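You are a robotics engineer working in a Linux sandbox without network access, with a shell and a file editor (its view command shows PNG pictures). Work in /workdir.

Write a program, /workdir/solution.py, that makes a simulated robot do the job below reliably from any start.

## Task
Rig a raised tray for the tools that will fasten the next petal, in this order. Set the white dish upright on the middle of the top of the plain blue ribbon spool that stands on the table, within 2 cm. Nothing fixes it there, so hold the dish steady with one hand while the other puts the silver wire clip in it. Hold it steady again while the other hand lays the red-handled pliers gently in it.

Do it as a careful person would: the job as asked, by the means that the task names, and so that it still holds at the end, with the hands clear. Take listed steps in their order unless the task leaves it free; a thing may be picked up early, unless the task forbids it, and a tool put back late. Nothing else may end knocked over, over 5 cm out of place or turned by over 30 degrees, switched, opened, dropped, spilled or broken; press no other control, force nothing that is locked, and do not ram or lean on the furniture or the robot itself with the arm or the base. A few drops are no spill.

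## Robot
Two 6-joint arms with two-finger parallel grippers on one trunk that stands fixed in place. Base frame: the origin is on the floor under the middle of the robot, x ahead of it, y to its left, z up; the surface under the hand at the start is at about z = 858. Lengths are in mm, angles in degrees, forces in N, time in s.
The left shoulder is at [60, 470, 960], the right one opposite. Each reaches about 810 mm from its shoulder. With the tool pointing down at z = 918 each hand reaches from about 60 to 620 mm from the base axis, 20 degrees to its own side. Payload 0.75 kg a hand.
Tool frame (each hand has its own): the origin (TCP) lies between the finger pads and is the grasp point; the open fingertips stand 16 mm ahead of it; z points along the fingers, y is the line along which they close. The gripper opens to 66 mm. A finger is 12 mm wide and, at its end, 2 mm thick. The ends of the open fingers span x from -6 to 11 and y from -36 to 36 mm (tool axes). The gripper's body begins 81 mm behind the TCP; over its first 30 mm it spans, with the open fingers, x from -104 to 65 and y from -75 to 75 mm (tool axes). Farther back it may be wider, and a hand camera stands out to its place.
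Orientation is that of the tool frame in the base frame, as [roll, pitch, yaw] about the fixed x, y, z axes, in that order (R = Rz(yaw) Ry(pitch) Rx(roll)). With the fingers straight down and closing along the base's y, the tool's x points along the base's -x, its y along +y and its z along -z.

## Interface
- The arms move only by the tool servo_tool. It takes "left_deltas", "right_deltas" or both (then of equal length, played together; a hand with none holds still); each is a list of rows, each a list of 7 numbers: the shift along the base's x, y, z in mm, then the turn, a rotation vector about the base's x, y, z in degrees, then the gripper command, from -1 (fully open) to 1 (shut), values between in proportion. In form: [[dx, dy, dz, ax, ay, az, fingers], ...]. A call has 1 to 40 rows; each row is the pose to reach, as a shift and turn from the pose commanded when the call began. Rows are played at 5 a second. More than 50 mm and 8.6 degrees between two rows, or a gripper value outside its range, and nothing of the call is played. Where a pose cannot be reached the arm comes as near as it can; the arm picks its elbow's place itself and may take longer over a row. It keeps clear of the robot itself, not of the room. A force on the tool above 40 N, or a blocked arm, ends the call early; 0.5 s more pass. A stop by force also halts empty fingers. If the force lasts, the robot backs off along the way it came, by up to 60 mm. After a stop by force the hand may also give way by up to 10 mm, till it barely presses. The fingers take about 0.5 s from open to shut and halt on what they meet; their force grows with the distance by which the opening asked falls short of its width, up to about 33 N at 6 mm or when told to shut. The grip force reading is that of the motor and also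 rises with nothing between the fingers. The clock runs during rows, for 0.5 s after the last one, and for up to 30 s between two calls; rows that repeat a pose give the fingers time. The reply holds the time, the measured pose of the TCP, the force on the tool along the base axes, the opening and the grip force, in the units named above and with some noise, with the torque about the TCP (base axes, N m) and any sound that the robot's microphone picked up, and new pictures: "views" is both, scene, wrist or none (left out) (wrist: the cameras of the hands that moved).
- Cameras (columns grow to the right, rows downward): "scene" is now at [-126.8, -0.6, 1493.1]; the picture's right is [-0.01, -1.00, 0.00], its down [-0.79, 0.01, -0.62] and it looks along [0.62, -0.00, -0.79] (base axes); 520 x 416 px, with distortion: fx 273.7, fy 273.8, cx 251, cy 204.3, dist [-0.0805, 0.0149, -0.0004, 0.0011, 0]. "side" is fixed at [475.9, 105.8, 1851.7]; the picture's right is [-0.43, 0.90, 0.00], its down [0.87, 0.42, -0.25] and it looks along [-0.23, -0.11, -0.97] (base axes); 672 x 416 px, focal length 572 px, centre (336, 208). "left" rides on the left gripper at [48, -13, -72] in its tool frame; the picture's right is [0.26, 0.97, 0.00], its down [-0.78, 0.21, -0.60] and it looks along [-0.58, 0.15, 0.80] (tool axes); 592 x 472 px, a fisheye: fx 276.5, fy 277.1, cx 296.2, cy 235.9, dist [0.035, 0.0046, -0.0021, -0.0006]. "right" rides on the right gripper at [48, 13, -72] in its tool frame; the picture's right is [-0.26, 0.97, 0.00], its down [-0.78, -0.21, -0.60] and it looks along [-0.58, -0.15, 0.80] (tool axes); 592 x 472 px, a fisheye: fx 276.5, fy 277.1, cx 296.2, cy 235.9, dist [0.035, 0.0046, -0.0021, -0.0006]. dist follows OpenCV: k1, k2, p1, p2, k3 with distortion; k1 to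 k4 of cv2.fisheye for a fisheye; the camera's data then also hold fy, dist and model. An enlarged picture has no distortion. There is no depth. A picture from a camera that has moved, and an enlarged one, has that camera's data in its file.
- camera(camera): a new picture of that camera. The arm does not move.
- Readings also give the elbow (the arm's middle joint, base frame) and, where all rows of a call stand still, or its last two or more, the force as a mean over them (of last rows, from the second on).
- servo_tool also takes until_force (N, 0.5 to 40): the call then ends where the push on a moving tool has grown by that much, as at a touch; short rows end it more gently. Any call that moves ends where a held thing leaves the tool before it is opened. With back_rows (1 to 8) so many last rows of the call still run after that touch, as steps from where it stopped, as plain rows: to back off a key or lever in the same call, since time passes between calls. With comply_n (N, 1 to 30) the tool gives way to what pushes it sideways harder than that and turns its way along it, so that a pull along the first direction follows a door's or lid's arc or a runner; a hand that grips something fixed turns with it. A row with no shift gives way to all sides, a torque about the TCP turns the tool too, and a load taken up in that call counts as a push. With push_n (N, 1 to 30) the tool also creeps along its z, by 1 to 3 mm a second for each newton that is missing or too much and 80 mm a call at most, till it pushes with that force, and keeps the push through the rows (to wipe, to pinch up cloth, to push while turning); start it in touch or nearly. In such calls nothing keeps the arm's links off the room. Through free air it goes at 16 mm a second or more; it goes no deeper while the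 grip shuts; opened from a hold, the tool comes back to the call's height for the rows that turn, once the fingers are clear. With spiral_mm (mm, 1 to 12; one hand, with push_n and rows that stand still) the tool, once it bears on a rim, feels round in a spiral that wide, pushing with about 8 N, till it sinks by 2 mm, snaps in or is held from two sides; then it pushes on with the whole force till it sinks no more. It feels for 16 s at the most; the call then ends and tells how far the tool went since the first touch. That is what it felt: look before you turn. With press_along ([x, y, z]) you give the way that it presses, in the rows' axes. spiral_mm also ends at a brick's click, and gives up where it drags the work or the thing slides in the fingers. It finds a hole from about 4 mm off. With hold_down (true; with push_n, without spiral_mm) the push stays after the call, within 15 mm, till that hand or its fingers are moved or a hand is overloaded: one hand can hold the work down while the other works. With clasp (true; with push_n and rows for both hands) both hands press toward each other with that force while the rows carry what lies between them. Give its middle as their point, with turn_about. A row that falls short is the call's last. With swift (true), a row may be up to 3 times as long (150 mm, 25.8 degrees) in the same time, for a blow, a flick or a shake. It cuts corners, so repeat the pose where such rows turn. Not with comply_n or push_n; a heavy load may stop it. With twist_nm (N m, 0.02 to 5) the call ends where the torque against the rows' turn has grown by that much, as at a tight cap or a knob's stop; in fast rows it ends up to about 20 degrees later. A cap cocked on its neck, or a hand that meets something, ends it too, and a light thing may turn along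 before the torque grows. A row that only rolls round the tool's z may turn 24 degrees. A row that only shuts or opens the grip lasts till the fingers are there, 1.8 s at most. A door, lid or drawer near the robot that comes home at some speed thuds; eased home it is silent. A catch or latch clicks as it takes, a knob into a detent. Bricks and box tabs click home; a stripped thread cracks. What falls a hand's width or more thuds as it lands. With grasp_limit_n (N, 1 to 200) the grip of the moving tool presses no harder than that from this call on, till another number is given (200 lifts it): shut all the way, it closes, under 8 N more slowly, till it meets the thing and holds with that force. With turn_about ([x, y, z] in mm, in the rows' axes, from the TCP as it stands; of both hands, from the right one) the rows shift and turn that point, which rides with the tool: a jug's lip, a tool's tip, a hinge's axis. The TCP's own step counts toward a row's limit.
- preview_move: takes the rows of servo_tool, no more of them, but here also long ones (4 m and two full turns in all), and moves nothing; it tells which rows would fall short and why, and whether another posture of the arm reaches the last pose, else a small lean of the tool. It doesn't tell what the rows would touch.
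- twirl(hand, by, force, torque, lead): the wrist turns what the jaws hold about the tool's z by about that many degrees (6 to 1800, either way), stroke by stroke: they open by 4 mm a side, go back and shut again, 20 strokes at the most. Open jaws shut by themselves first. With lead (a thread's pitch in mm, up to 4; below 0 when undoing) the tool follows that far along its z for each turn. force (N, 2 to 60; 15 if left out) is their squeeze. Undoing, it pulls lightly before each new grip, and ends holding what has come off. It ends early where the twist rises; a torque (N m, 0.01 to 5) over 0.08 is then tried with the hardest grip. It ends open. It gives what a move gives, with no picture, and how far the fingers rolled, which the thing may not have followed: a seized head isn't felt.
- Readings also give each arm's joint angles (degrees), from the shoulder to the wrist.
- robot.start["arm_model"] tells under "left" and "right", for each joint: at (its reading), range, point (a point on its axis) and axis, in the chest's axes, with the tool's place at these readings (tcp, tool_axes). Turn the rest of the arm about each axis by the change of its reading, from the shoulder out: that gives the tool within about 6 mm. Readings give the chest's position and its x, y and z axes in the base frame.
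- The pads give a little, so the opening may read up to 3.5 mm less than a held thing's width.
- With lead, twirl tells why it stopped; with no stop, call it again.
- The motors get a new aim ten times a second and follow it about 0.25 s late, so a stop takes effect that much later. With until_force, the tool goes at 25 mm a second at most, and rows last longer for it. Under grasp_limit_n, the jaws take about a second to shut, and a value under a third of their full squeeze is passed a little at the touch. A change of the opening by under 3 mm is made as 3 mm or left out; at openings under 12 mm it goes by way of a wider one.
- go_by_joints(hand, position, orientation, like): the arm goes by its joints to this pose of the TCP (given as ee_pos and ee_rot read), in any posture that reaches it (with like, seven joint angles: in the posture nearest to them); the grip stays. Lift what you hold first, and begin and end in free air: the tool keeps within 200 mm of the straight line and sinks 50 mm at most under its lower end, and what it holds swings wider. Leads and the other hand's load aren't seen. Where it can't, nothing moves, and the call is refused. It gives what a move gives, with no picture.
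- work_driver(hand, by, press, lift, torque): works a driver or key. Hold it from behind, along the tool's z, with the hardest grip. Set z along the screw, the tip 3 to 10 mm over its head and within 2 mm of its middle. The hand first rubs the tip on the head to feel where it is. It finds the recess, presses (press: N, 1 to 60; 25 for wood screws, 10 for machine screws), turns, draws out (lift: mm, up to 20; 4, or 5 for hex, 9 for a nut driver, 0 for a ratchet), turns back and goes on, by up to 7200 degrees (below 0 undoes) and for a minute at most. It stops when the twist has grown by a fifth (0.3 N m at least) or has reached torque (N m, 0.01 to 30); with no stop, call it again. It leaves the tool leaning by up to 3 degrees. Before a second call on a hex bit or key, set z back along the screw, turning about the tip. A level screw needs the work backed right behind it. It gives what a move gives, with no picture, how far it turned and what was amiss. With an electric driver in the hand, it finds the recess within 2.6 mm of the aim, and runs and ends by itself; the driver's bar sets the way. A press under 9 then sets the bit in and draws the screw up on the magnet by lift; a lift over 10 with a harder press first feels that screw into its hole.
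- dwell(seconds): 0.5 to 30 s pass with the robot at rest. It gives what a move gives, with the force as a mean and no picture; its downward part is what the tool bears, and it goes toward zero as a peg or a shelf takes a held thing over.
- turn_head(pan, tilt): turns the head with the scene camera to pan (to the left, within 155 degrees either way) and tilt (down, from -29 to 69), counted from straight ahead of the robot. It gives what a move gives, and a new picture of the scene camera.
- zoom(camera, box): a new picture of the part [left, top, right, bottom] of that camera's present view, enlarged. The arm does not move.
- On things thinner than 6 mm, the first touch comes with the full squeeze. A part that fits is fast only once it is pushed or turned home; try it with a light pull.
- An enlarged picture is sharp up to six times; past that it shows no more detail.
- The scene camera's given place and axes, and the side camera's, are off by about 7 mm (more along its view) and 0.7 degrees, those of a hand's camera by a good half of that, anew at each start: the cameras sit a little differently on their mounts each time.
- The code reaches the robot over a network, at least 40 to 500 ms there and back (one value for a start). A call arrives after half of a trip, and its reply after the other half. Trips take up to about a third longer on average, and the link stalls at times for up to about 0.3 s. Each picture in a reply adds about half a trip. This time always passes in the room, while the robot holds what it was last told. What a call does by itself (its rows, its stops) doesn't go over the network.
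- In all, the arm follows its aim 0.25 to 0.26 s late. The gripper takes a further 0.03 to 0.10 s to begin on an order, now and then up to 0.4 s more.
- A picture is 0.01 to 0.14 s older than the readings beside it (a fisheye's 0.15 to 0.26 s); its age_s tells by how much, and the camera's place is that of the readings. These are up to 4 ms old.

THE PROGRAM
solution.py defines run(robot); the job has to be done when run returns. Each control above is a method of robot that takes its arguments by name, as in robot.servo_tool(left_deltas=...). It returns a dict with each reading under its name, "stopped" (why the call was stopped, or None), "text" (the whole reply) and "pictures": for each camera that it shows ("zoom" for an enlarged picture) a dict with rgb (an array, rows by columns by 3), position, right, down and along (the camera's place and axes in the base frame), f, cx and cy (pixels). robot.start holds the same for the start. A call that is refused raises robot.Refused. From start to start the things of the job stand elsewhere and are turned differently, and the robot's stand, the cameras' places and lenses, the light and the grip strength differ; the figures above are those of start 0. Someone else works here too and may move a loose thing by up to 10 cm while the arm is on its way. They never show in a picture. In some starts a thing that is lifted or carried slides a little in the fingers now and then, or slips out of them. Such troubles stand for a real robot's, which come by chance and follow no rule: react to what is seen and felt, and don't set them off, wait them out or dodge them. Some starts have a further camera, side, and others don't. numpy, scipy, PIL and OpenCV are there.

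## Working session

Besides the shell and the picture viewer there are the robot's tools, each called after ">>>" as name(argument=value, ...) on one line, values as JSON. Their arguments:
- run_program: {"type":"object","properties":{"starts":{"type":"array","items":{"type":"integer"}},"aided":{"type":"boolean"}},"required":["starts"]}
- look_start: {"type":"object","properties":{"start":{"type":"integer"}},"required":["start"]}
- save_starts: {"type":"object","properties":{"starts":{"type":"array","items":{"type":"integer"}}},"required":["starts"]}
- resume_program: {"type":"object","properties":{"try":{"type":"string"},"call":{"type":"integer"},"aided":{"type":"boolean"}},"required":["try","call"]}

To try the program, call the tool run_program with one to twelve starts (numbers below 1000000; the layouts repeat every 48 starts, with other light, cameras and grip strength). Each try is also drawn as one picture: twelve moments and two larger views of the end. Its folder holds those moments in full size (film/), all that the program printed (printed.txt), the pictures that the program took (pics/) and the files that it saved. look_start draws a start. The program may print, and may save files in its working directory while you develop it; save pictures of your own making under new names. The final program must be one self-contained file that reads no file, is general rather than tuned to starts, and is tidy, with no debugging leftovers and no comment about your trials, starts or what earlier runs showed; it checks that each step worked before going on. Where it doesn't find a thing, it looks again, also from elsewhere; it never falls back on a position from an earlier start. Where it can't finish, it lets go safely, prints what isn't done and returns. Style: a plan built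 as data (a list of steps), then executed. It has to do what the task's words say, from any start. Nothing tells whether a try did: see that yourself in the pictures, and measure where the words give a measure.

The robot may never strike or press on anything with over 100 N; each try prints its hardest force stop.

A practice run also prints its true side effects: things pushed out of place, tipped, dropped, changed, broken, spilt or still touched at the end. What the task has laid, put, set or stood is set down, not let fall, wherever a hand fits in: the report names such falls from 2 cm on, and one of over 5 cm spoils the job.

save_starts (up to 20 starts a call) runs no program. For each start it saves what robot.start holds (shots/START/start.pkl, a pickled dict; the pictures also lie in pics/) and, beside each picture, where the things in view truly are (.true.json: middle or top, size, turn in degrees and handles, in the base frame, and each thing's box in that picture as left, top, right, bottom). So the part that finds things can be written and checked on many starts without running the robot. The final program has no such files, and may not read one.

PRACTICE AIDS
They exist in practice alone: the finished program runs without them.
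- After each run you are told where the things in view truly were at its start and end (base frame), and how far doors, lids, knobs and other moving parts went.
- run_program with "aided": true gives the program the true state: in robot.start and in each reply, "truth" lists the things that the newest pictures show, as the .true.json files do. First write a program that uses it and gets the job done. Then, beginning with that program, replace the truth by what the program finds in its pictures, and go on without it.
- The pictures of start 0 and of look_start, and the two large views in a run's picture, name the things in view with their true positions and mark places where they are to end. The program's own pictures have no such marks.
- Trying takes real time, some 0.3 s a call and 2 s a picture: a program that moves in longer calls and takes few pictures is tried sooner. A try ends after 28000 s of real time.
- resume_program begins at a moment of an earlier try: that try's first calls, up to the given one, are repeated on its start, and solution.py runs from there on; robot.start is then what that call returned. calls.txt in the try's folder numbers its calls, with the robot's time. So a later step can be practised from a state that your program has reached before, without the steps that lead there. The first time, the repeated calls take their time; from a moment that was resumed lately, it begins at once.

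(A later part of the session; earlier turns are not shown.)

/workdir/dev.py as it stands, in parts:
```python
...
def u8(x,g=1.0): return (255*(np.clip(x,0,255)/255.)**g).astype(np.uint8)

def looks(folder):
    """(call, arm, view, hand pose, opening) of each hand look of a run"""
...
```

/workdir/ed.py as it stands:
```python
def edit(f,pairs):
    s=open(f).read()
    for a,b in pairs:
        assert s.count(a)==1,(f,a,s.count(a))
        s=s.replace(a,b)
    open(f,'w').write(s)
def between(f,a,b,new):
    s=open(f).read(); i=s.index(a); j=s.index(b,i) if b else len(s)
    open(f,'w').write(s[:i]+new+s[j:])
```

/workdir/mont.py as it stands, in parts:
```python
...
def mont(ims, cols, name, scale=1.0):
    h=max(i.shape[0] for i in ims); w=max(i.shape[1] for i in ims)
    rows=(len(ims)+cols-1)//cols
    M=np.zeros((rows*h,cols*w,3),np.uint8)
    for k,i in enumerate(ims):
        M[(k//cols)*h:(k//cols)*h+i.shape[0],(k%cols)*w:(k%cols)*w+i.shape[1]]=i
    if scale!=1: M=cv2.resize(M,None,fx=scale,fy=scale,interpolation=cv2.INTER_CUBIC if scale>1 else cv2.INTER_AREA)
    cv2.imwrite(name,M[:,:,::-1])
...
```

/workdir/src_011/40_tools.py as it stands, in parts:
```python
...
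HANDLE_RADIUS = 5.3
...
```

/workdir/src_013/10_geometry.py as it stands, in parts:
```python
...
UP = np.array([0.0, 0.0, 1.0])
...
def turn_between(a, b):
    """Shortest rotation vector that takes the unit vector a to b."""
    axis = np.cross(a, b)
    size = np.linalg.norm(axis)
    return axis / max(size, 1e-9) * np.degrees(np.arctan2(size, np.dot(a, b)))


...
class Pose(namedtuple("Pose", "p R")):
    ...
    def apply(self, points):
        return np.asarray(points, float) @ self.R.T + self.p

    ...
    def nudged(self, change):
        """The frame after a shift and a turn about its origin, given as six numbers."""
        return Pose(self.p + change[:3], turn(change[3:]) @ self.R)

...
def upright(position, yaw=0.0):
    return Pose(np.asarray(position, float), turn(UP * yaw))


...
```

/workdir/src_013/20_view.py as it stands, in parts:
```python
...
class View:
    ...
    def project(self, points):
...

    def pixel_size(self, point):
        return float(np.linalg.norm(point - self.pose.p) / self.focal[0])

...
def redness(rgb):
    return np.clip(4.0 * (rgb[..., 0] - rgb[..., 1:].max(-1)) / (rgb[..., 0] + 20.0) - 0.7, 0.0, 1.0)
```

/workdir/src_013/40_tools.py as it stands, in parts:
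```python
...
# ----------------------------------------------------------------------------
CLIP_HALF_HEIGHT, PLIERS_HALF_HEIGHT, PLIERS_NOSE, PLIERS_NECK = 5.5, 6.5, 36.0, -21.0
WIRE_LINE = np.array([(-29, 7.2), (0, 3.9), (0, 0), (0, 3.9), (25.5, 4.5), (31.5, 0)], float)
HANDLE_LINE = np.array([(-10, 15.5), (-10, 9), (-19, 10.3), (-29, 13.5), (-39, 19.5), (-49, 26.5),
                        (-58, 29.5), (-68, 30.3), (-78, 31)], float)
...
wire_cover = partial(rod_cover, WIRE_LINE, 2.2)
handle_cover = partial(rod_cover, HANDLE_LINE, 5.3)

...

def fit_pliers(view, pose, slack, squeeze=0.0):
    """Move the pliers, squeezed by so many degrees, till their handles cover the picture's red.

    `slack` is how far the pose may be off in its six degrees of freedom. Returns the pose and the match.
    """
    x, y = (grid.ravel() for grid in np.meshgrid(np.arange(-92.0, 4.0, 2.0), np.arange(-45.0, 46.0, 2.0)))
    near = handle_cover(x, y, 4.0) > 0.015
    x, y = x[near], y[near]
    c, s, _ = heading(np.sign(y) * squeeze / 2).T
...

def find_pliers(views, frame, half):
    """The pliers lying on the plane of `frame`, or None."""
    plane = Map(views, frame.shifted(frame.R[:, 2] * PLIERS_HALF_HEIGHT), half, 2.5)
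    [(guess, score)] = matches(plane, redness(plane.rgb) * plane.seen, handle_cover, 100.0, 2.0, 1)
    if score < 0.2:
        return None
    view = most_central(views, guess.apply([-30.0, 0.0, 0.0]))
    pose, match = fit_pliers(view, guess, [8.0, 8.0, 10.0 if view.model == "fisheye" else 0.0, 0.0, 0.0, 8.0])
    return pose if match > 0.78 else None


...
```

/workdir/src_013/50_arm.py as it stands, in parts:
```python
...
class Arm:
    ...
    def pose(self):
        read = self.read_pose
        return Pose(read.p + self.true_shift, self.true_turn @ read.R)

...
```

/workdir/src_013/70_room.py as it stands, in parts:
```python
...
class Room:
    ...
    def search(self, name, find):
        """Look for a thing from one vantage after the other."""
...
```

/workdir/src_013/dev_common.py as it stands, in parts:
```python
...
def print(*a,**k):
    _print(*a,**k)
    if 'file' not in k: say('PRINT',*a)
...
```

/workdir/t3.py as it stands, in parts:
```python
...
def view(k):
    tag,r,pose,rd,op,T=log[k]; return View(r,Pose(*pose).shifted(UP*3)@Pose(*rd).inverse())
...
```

View /workdir/v/a.png

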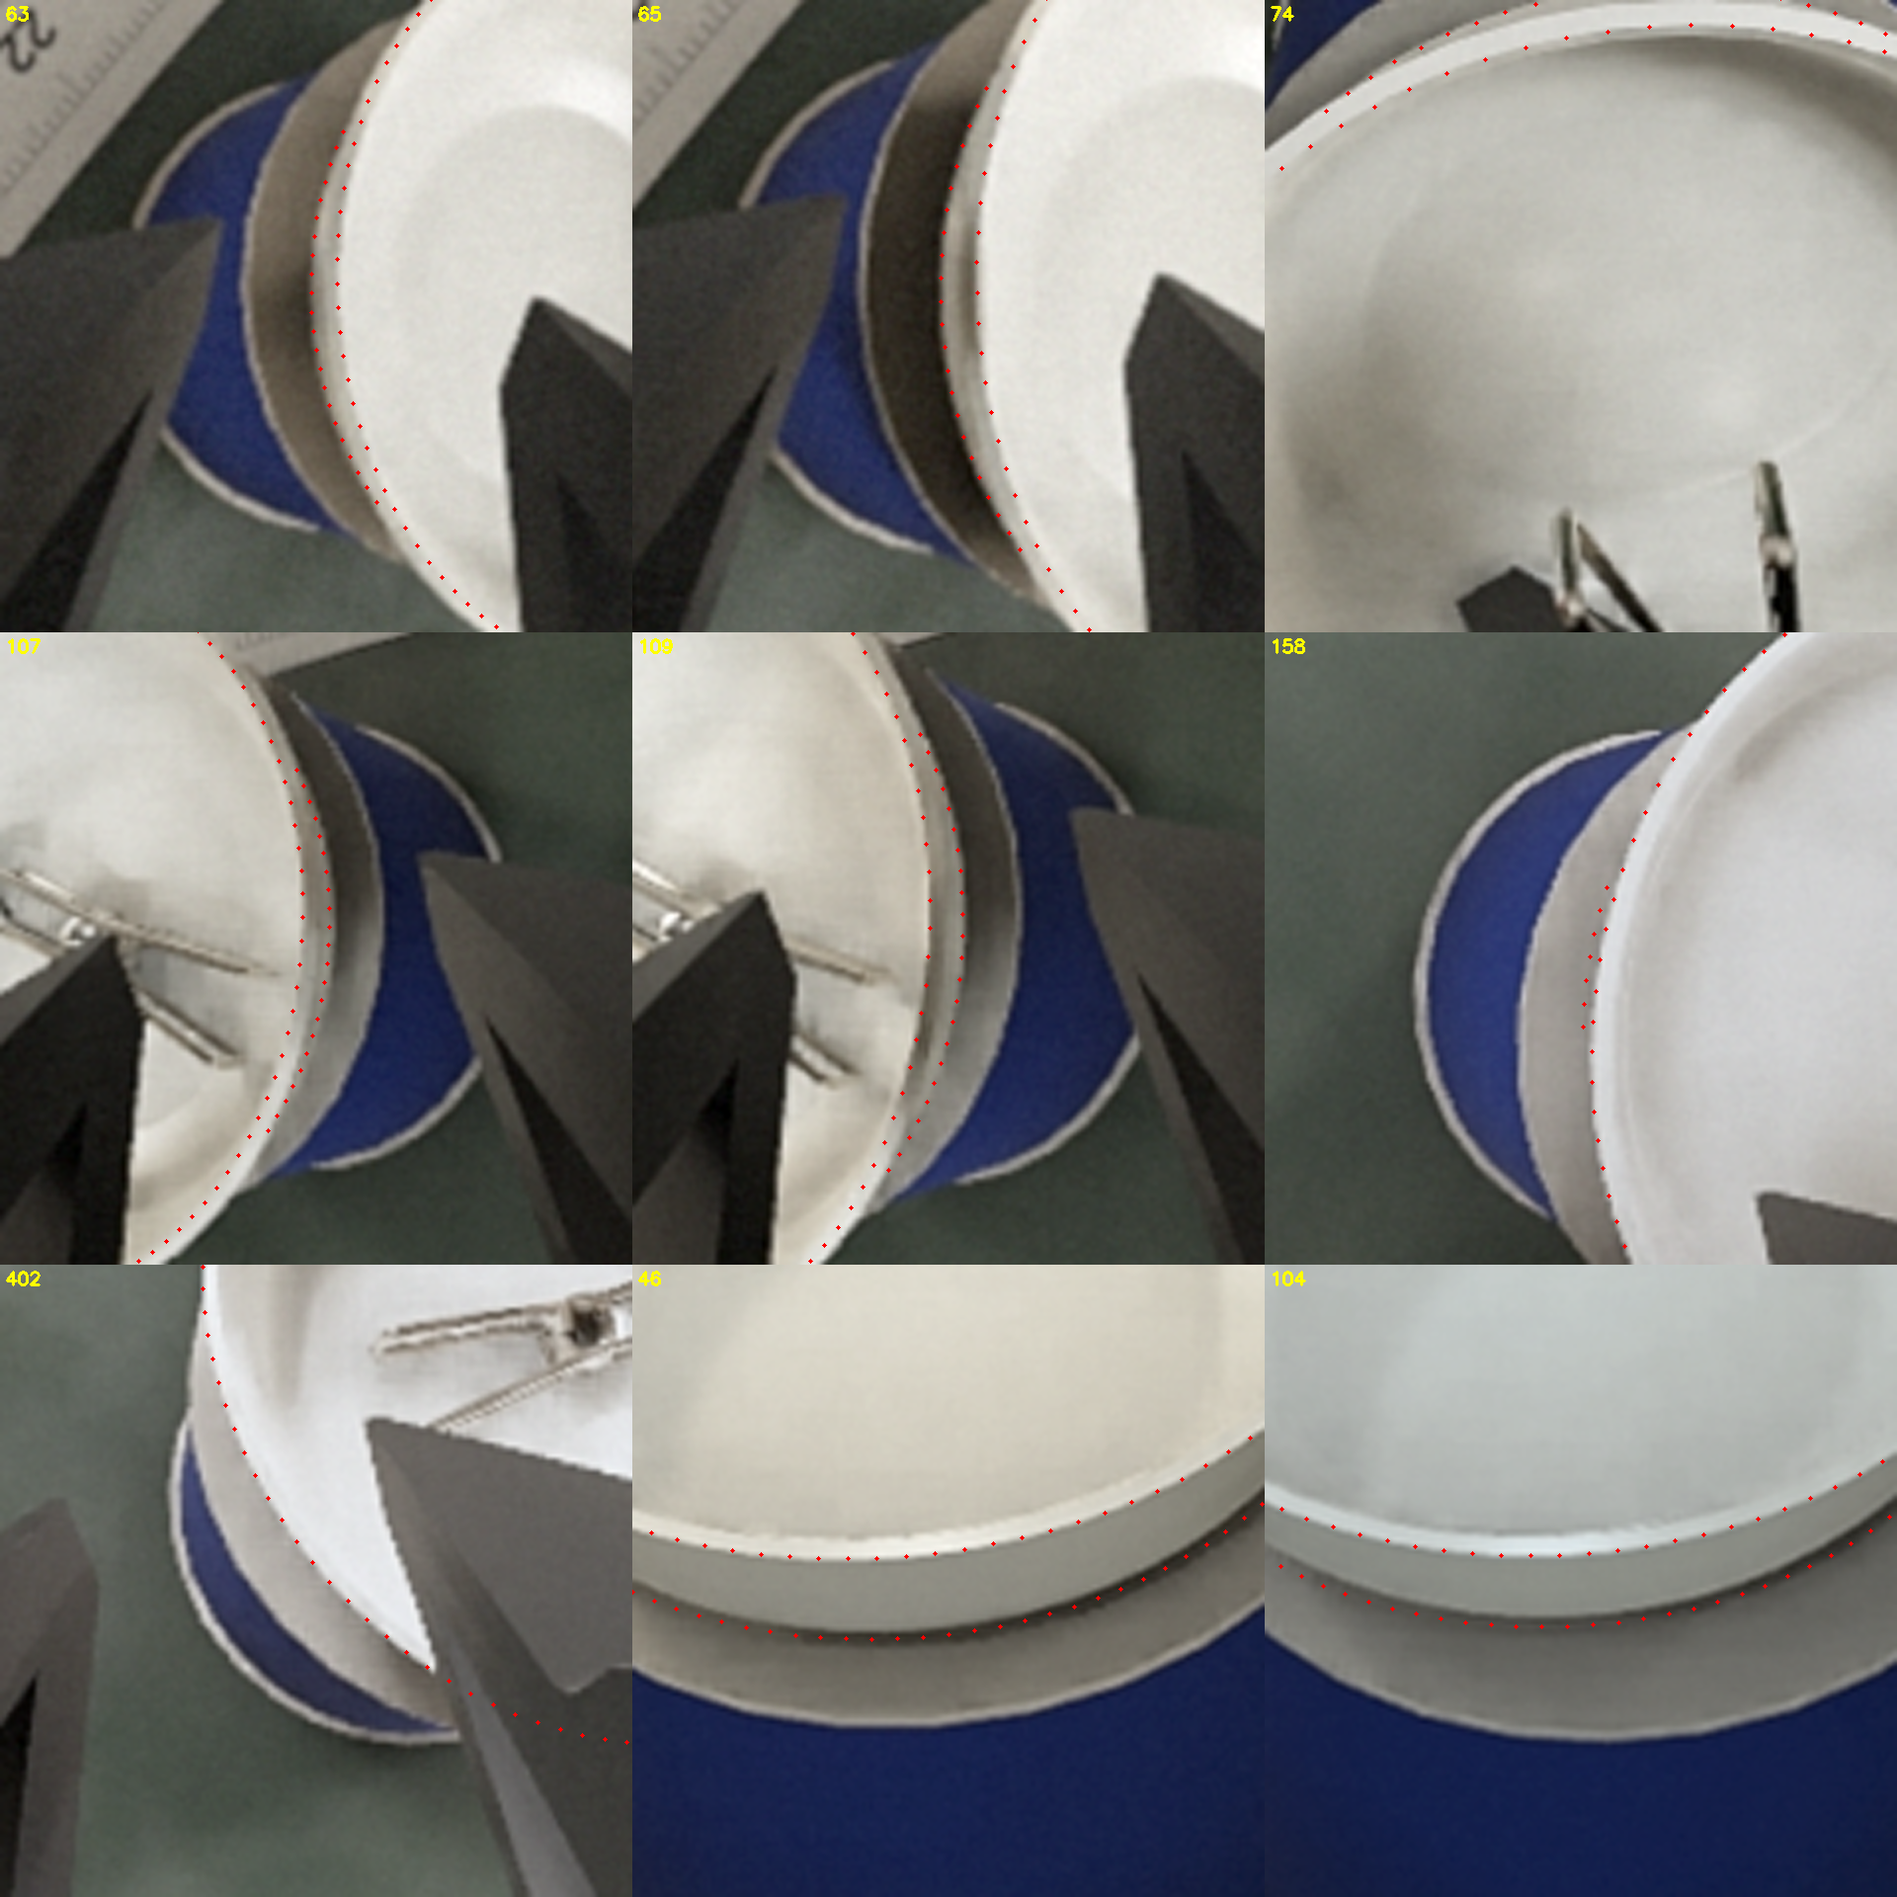

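```bash
cd /workdir; cat > an15.py <<'EOF'
import re,sys,numpy as np
np.set_printoptions(precision=3,suppress=True,linewidth=150)
for f in sys.argv[1:]:
  for arm,s in (('left',1),('right',-1)):
    last=None; A=[]; B=[]
    for l in open(f+'/dev.txt'):
        m=re.search(r'move %s by (\d+)/(\d+) to \[(.*?)\] err \[(.*?)\]'%arm,l)
        if m:
            g=np.array(m[3].split(),float); e=np.array(m[4].split(),float)
            if last is not None and int(m[1])>60:
                r=lambda p:np.hypot(p[0]-60,p[1]-470*s)
                A.append([r(g)-r(last),g[2]-last[2],np.sign(g[2]-last[2])]); B.append(e[2])
            last=g+e
    A=np.array(A);B=np.array(B)
    for k in (1,2):
        c=np.linalg.lstsq(A[:,:k],B,rcond=None)[0]; print(f,arm,len(B),c,'rms',B.std().round(1),'->',(B-A[:,:k]@c).std().round(1))
EOF
python3 an15.py runs/013_start0 runs/013_start22
```

```text
runs/013_start0 left 37 [-0.042] rms 7.3 -> 2.0
runs/013_start0 left 37 [-0.039  0.005] rms 7.3 -> 2.0
runs/013_start0 right 43 [-0.043] rms 8.7 -> 2.2
runs/013_start0 right 43 [-0.046 -0.009] rms 8.7 -> 2.2
runs/013_start22 left 10 [-0.038] rms 9.1 -> 3.3
runs/013_start22 left 10 [-0.045 -0.02 ] rms 9.1 -> 3.2
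runs/013_start22 right 14 [-0.038] rms 11.7 -> 3.4
runs/013_start22 right 14 [-0.043 -0.021] rms 11.7 -> 3.2
```

```bash
cd /workdir; python3 - <<'EOF'
from ed import *
between('src/40_tools.py','def fit_pliers(','def find_pliers(','''def fit_pliers(view, pose, slack):
    """Move the pliers till their handles cover the picture's red.

    `slack` is how far the pose may be off in its six degrees of freedom. Returns the pose and the match.
    """
    lines = np.c_[HANDLE_LINE, np.zeros(len(HANDLE_LINE))] * np.array([[[1.0, 1.0, 1.0]], [[1.0, -1.0, 1.0]]])

    def distances(values, pixels):
        """How far, in mm, these pixels lie outside the handles."""
        points = pose.nudged(values * slack).apply(lines)
        ends, sizes = view.project(points), view.pixel_size(points)
        runs, offsets = np.diff(ends, axis=1), pixels[:, None, None] - ends[:, :-1]
        share = np.clip(np.sum(offsets * runs, -1) / (np.sum(runs * runs, -1) + 1e-9), 0.0, 1.0)
        apart = np.linalg.norm(offsets - share[..., None] * runs, axis=-1) * (sizes[:, :-1] + share * np.diff(sizes))
        return apart.min((1, 2)) - HANDLE_RADIUS

    red, pixel = redness(view.rgb), view.pixel_size(pose.apply([-40.0, 0.0, 0.0]))
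    change = np.zeros(6)
    for softness, spacing in ((5.0, 3.0), (2.5, 2.0), (1.0, 1.2)):
        step = max(round(spacing / pixel), 1)
        pixels = np.argwhere(view.free[::step, ::step])[:, ::-1] * step
        ends = view.project(pose.nudged(change * slack).apply(lines.reshape(-1, 3)))
        pixels = pixels[np.all((pixels > ends.min(0) - 25.0 / pixel) & (pixels < ends.max(0) + 25.0 / pixel), 1)]
        pixels = pixels[distances(change, pixels) < 3.0 + 2.0 * softness]
        found = cv2.GaussianBlur(red, (0, 0), max(0.8 * softness / pixel, 0.5))[pixels[:, 1], pixels[:, 0]]

        def cover(values):
            return 0.5 - 0.5 * np.tanh(distances(values, pixels) / softness)

        change = least_squares(lambda values: np.r_[(cover(values) - found) * step * pixel / 2.0, 0.3 * values],
                               change, max_nfev=12).x
    match = found @ cover(change) / (np.linalg.norm(found) * np.linalg.norm(cover(change)) + 1e-9)
    return pose.nudged(change * slack), float(match)


''')
edit('src/40_tools.py',[('handle_cover = partial(rod_cover, HANDLE_LINE, 5.3)','handle_cover = partial(rod_cover, HANDLE_LINE, HANDLE_RADIUS)'),
('CLIP_HALF_HEIGHT, PLIERS_HALF_HEIGHT, PLIERS_NOSE, PLIERS_NECK = 5.5, 6.5, 36.0, -21.0','CLIP_HALF_HEIGHT, PLIERS_HALF_HEIGHT, PLIERS_NOSE, PLIERS_NECK, HANDLE_RADIUS = 5.5, 6.5, 36.0, -21.0, 5.3')])
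edit('src/20_view.py',[('''    def pixel_size(self, point):
        return float(np.linalg.norm(point - self.pose.p) / self.focal[0])''','''    def pixel_size(self, points):
        return np.linalg.norm(points - self.pose.p, axis=-1) / self.focal[0]''')])
EOF
cat > t9.py <<'EOF'
from dev import *
ims=[]
for f,ns,g in (('runs/013_start0',(185,187,192,194,199,217,219,224,142,107,109),upright([392,340,864.5],108)),('runs/013_start22',(93,95,100),upright([403,332,864.5],108))):
  for n,arm,v,hp,w in looks(f):
    if n not in ns or n<180 and f.endswith('t0'): continue
    t=time.time(); p,m=fit_pliers(v,g,np.array([8.,8,10,0,0,8])); t=time.time()-t
    p2,m2=fit_pliers(v,g,np.array([8.,8,10,3,3,8]))
    print(n,p.p,'%.1f'%p.yaw,'%.2f'%m,'%.1fs'%t,'|',p2.p,turn_between(UP,p2.R[:,2]),'%.2f'%m2)
    im=u8(v.rgb,0.9).copy()
    for sd in (1,-1):
      pts=p.apply(np.c_[HANDLE_LINE*[1,sd],np.zeros(9)])
      for q,s in zip(v.project(pts),v.pixel_size(pts)): cv2.circle(im,tuple(int(round(x)) for x in q),int(round(HANDLE_RADIUS/s)),(0,255,255),1)
    cv2.putText(im,f'{n}',(5,20),0,0.6,(255,255,0),2); ims.append(im[:300])
mont(ims,3,'v/a.png')
EOF
python3 t9.py
```

```text
185 [394.6 336.8 868.6] 109.4 0.96 0.3s | [393.9 338.1 866.2] [-1.3 -2.2  0. ] 0.96
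187 [392.3 338.6 861.9] 108.4 0.94 0.3s | [392.9 338.5 862.5] [ 1.7 -8.7  0. ] 0.95
192 [389.8 340.1 862.9] 107.8 0.93 0.3s | [391.7 338.  864.6] [ 1.8 -5.9  0. ] 0.96
194 [391.2 340.9 864.4] 107.3 0.92 0.3s | [392.7 338.7 866.7] [ 2.5 -8.3  0. ] 0.95
199 [389.4 340.2 863.1] 108.0 0.92 0.3s | [391.2 338.1 864.7] [ 1.8 -6.9  0. ] 0.95
217 [394.3 336.8 869.2] 109.4 0.96 0.2s | [393.7 338.  867. ] [-1.3 -2.2  0. ] 0.96
219 [392.1 338.6 863.3] 108.6 0.94 0.3s | [392.7 338.5 863.9] [ 1.7 -8.6  0. ] 0.95
224 [389.8 340.2 863.2] 107.8 0.93 0.3s | [391.7 338.3 864.8] [ 1.8 -5.8  0. ] 0.96
93 [407.3 324.1 876.4] 108.8 0.96 0.3s | [406.6 326.4 872.3] [-1.6 -6.4  0. ] 0.96
95 [405.4 325.  872.4] 109.3 0.95 0.3s | [404.8 325.7 870.6] [-1.6 -0.8  0. ] 0.95
100 [404.5 327.3 865.3] 107.8 0.94 0.3s | [404.9 326.8 865.4] [ 1.  -8.7  0. ] 0.95
```

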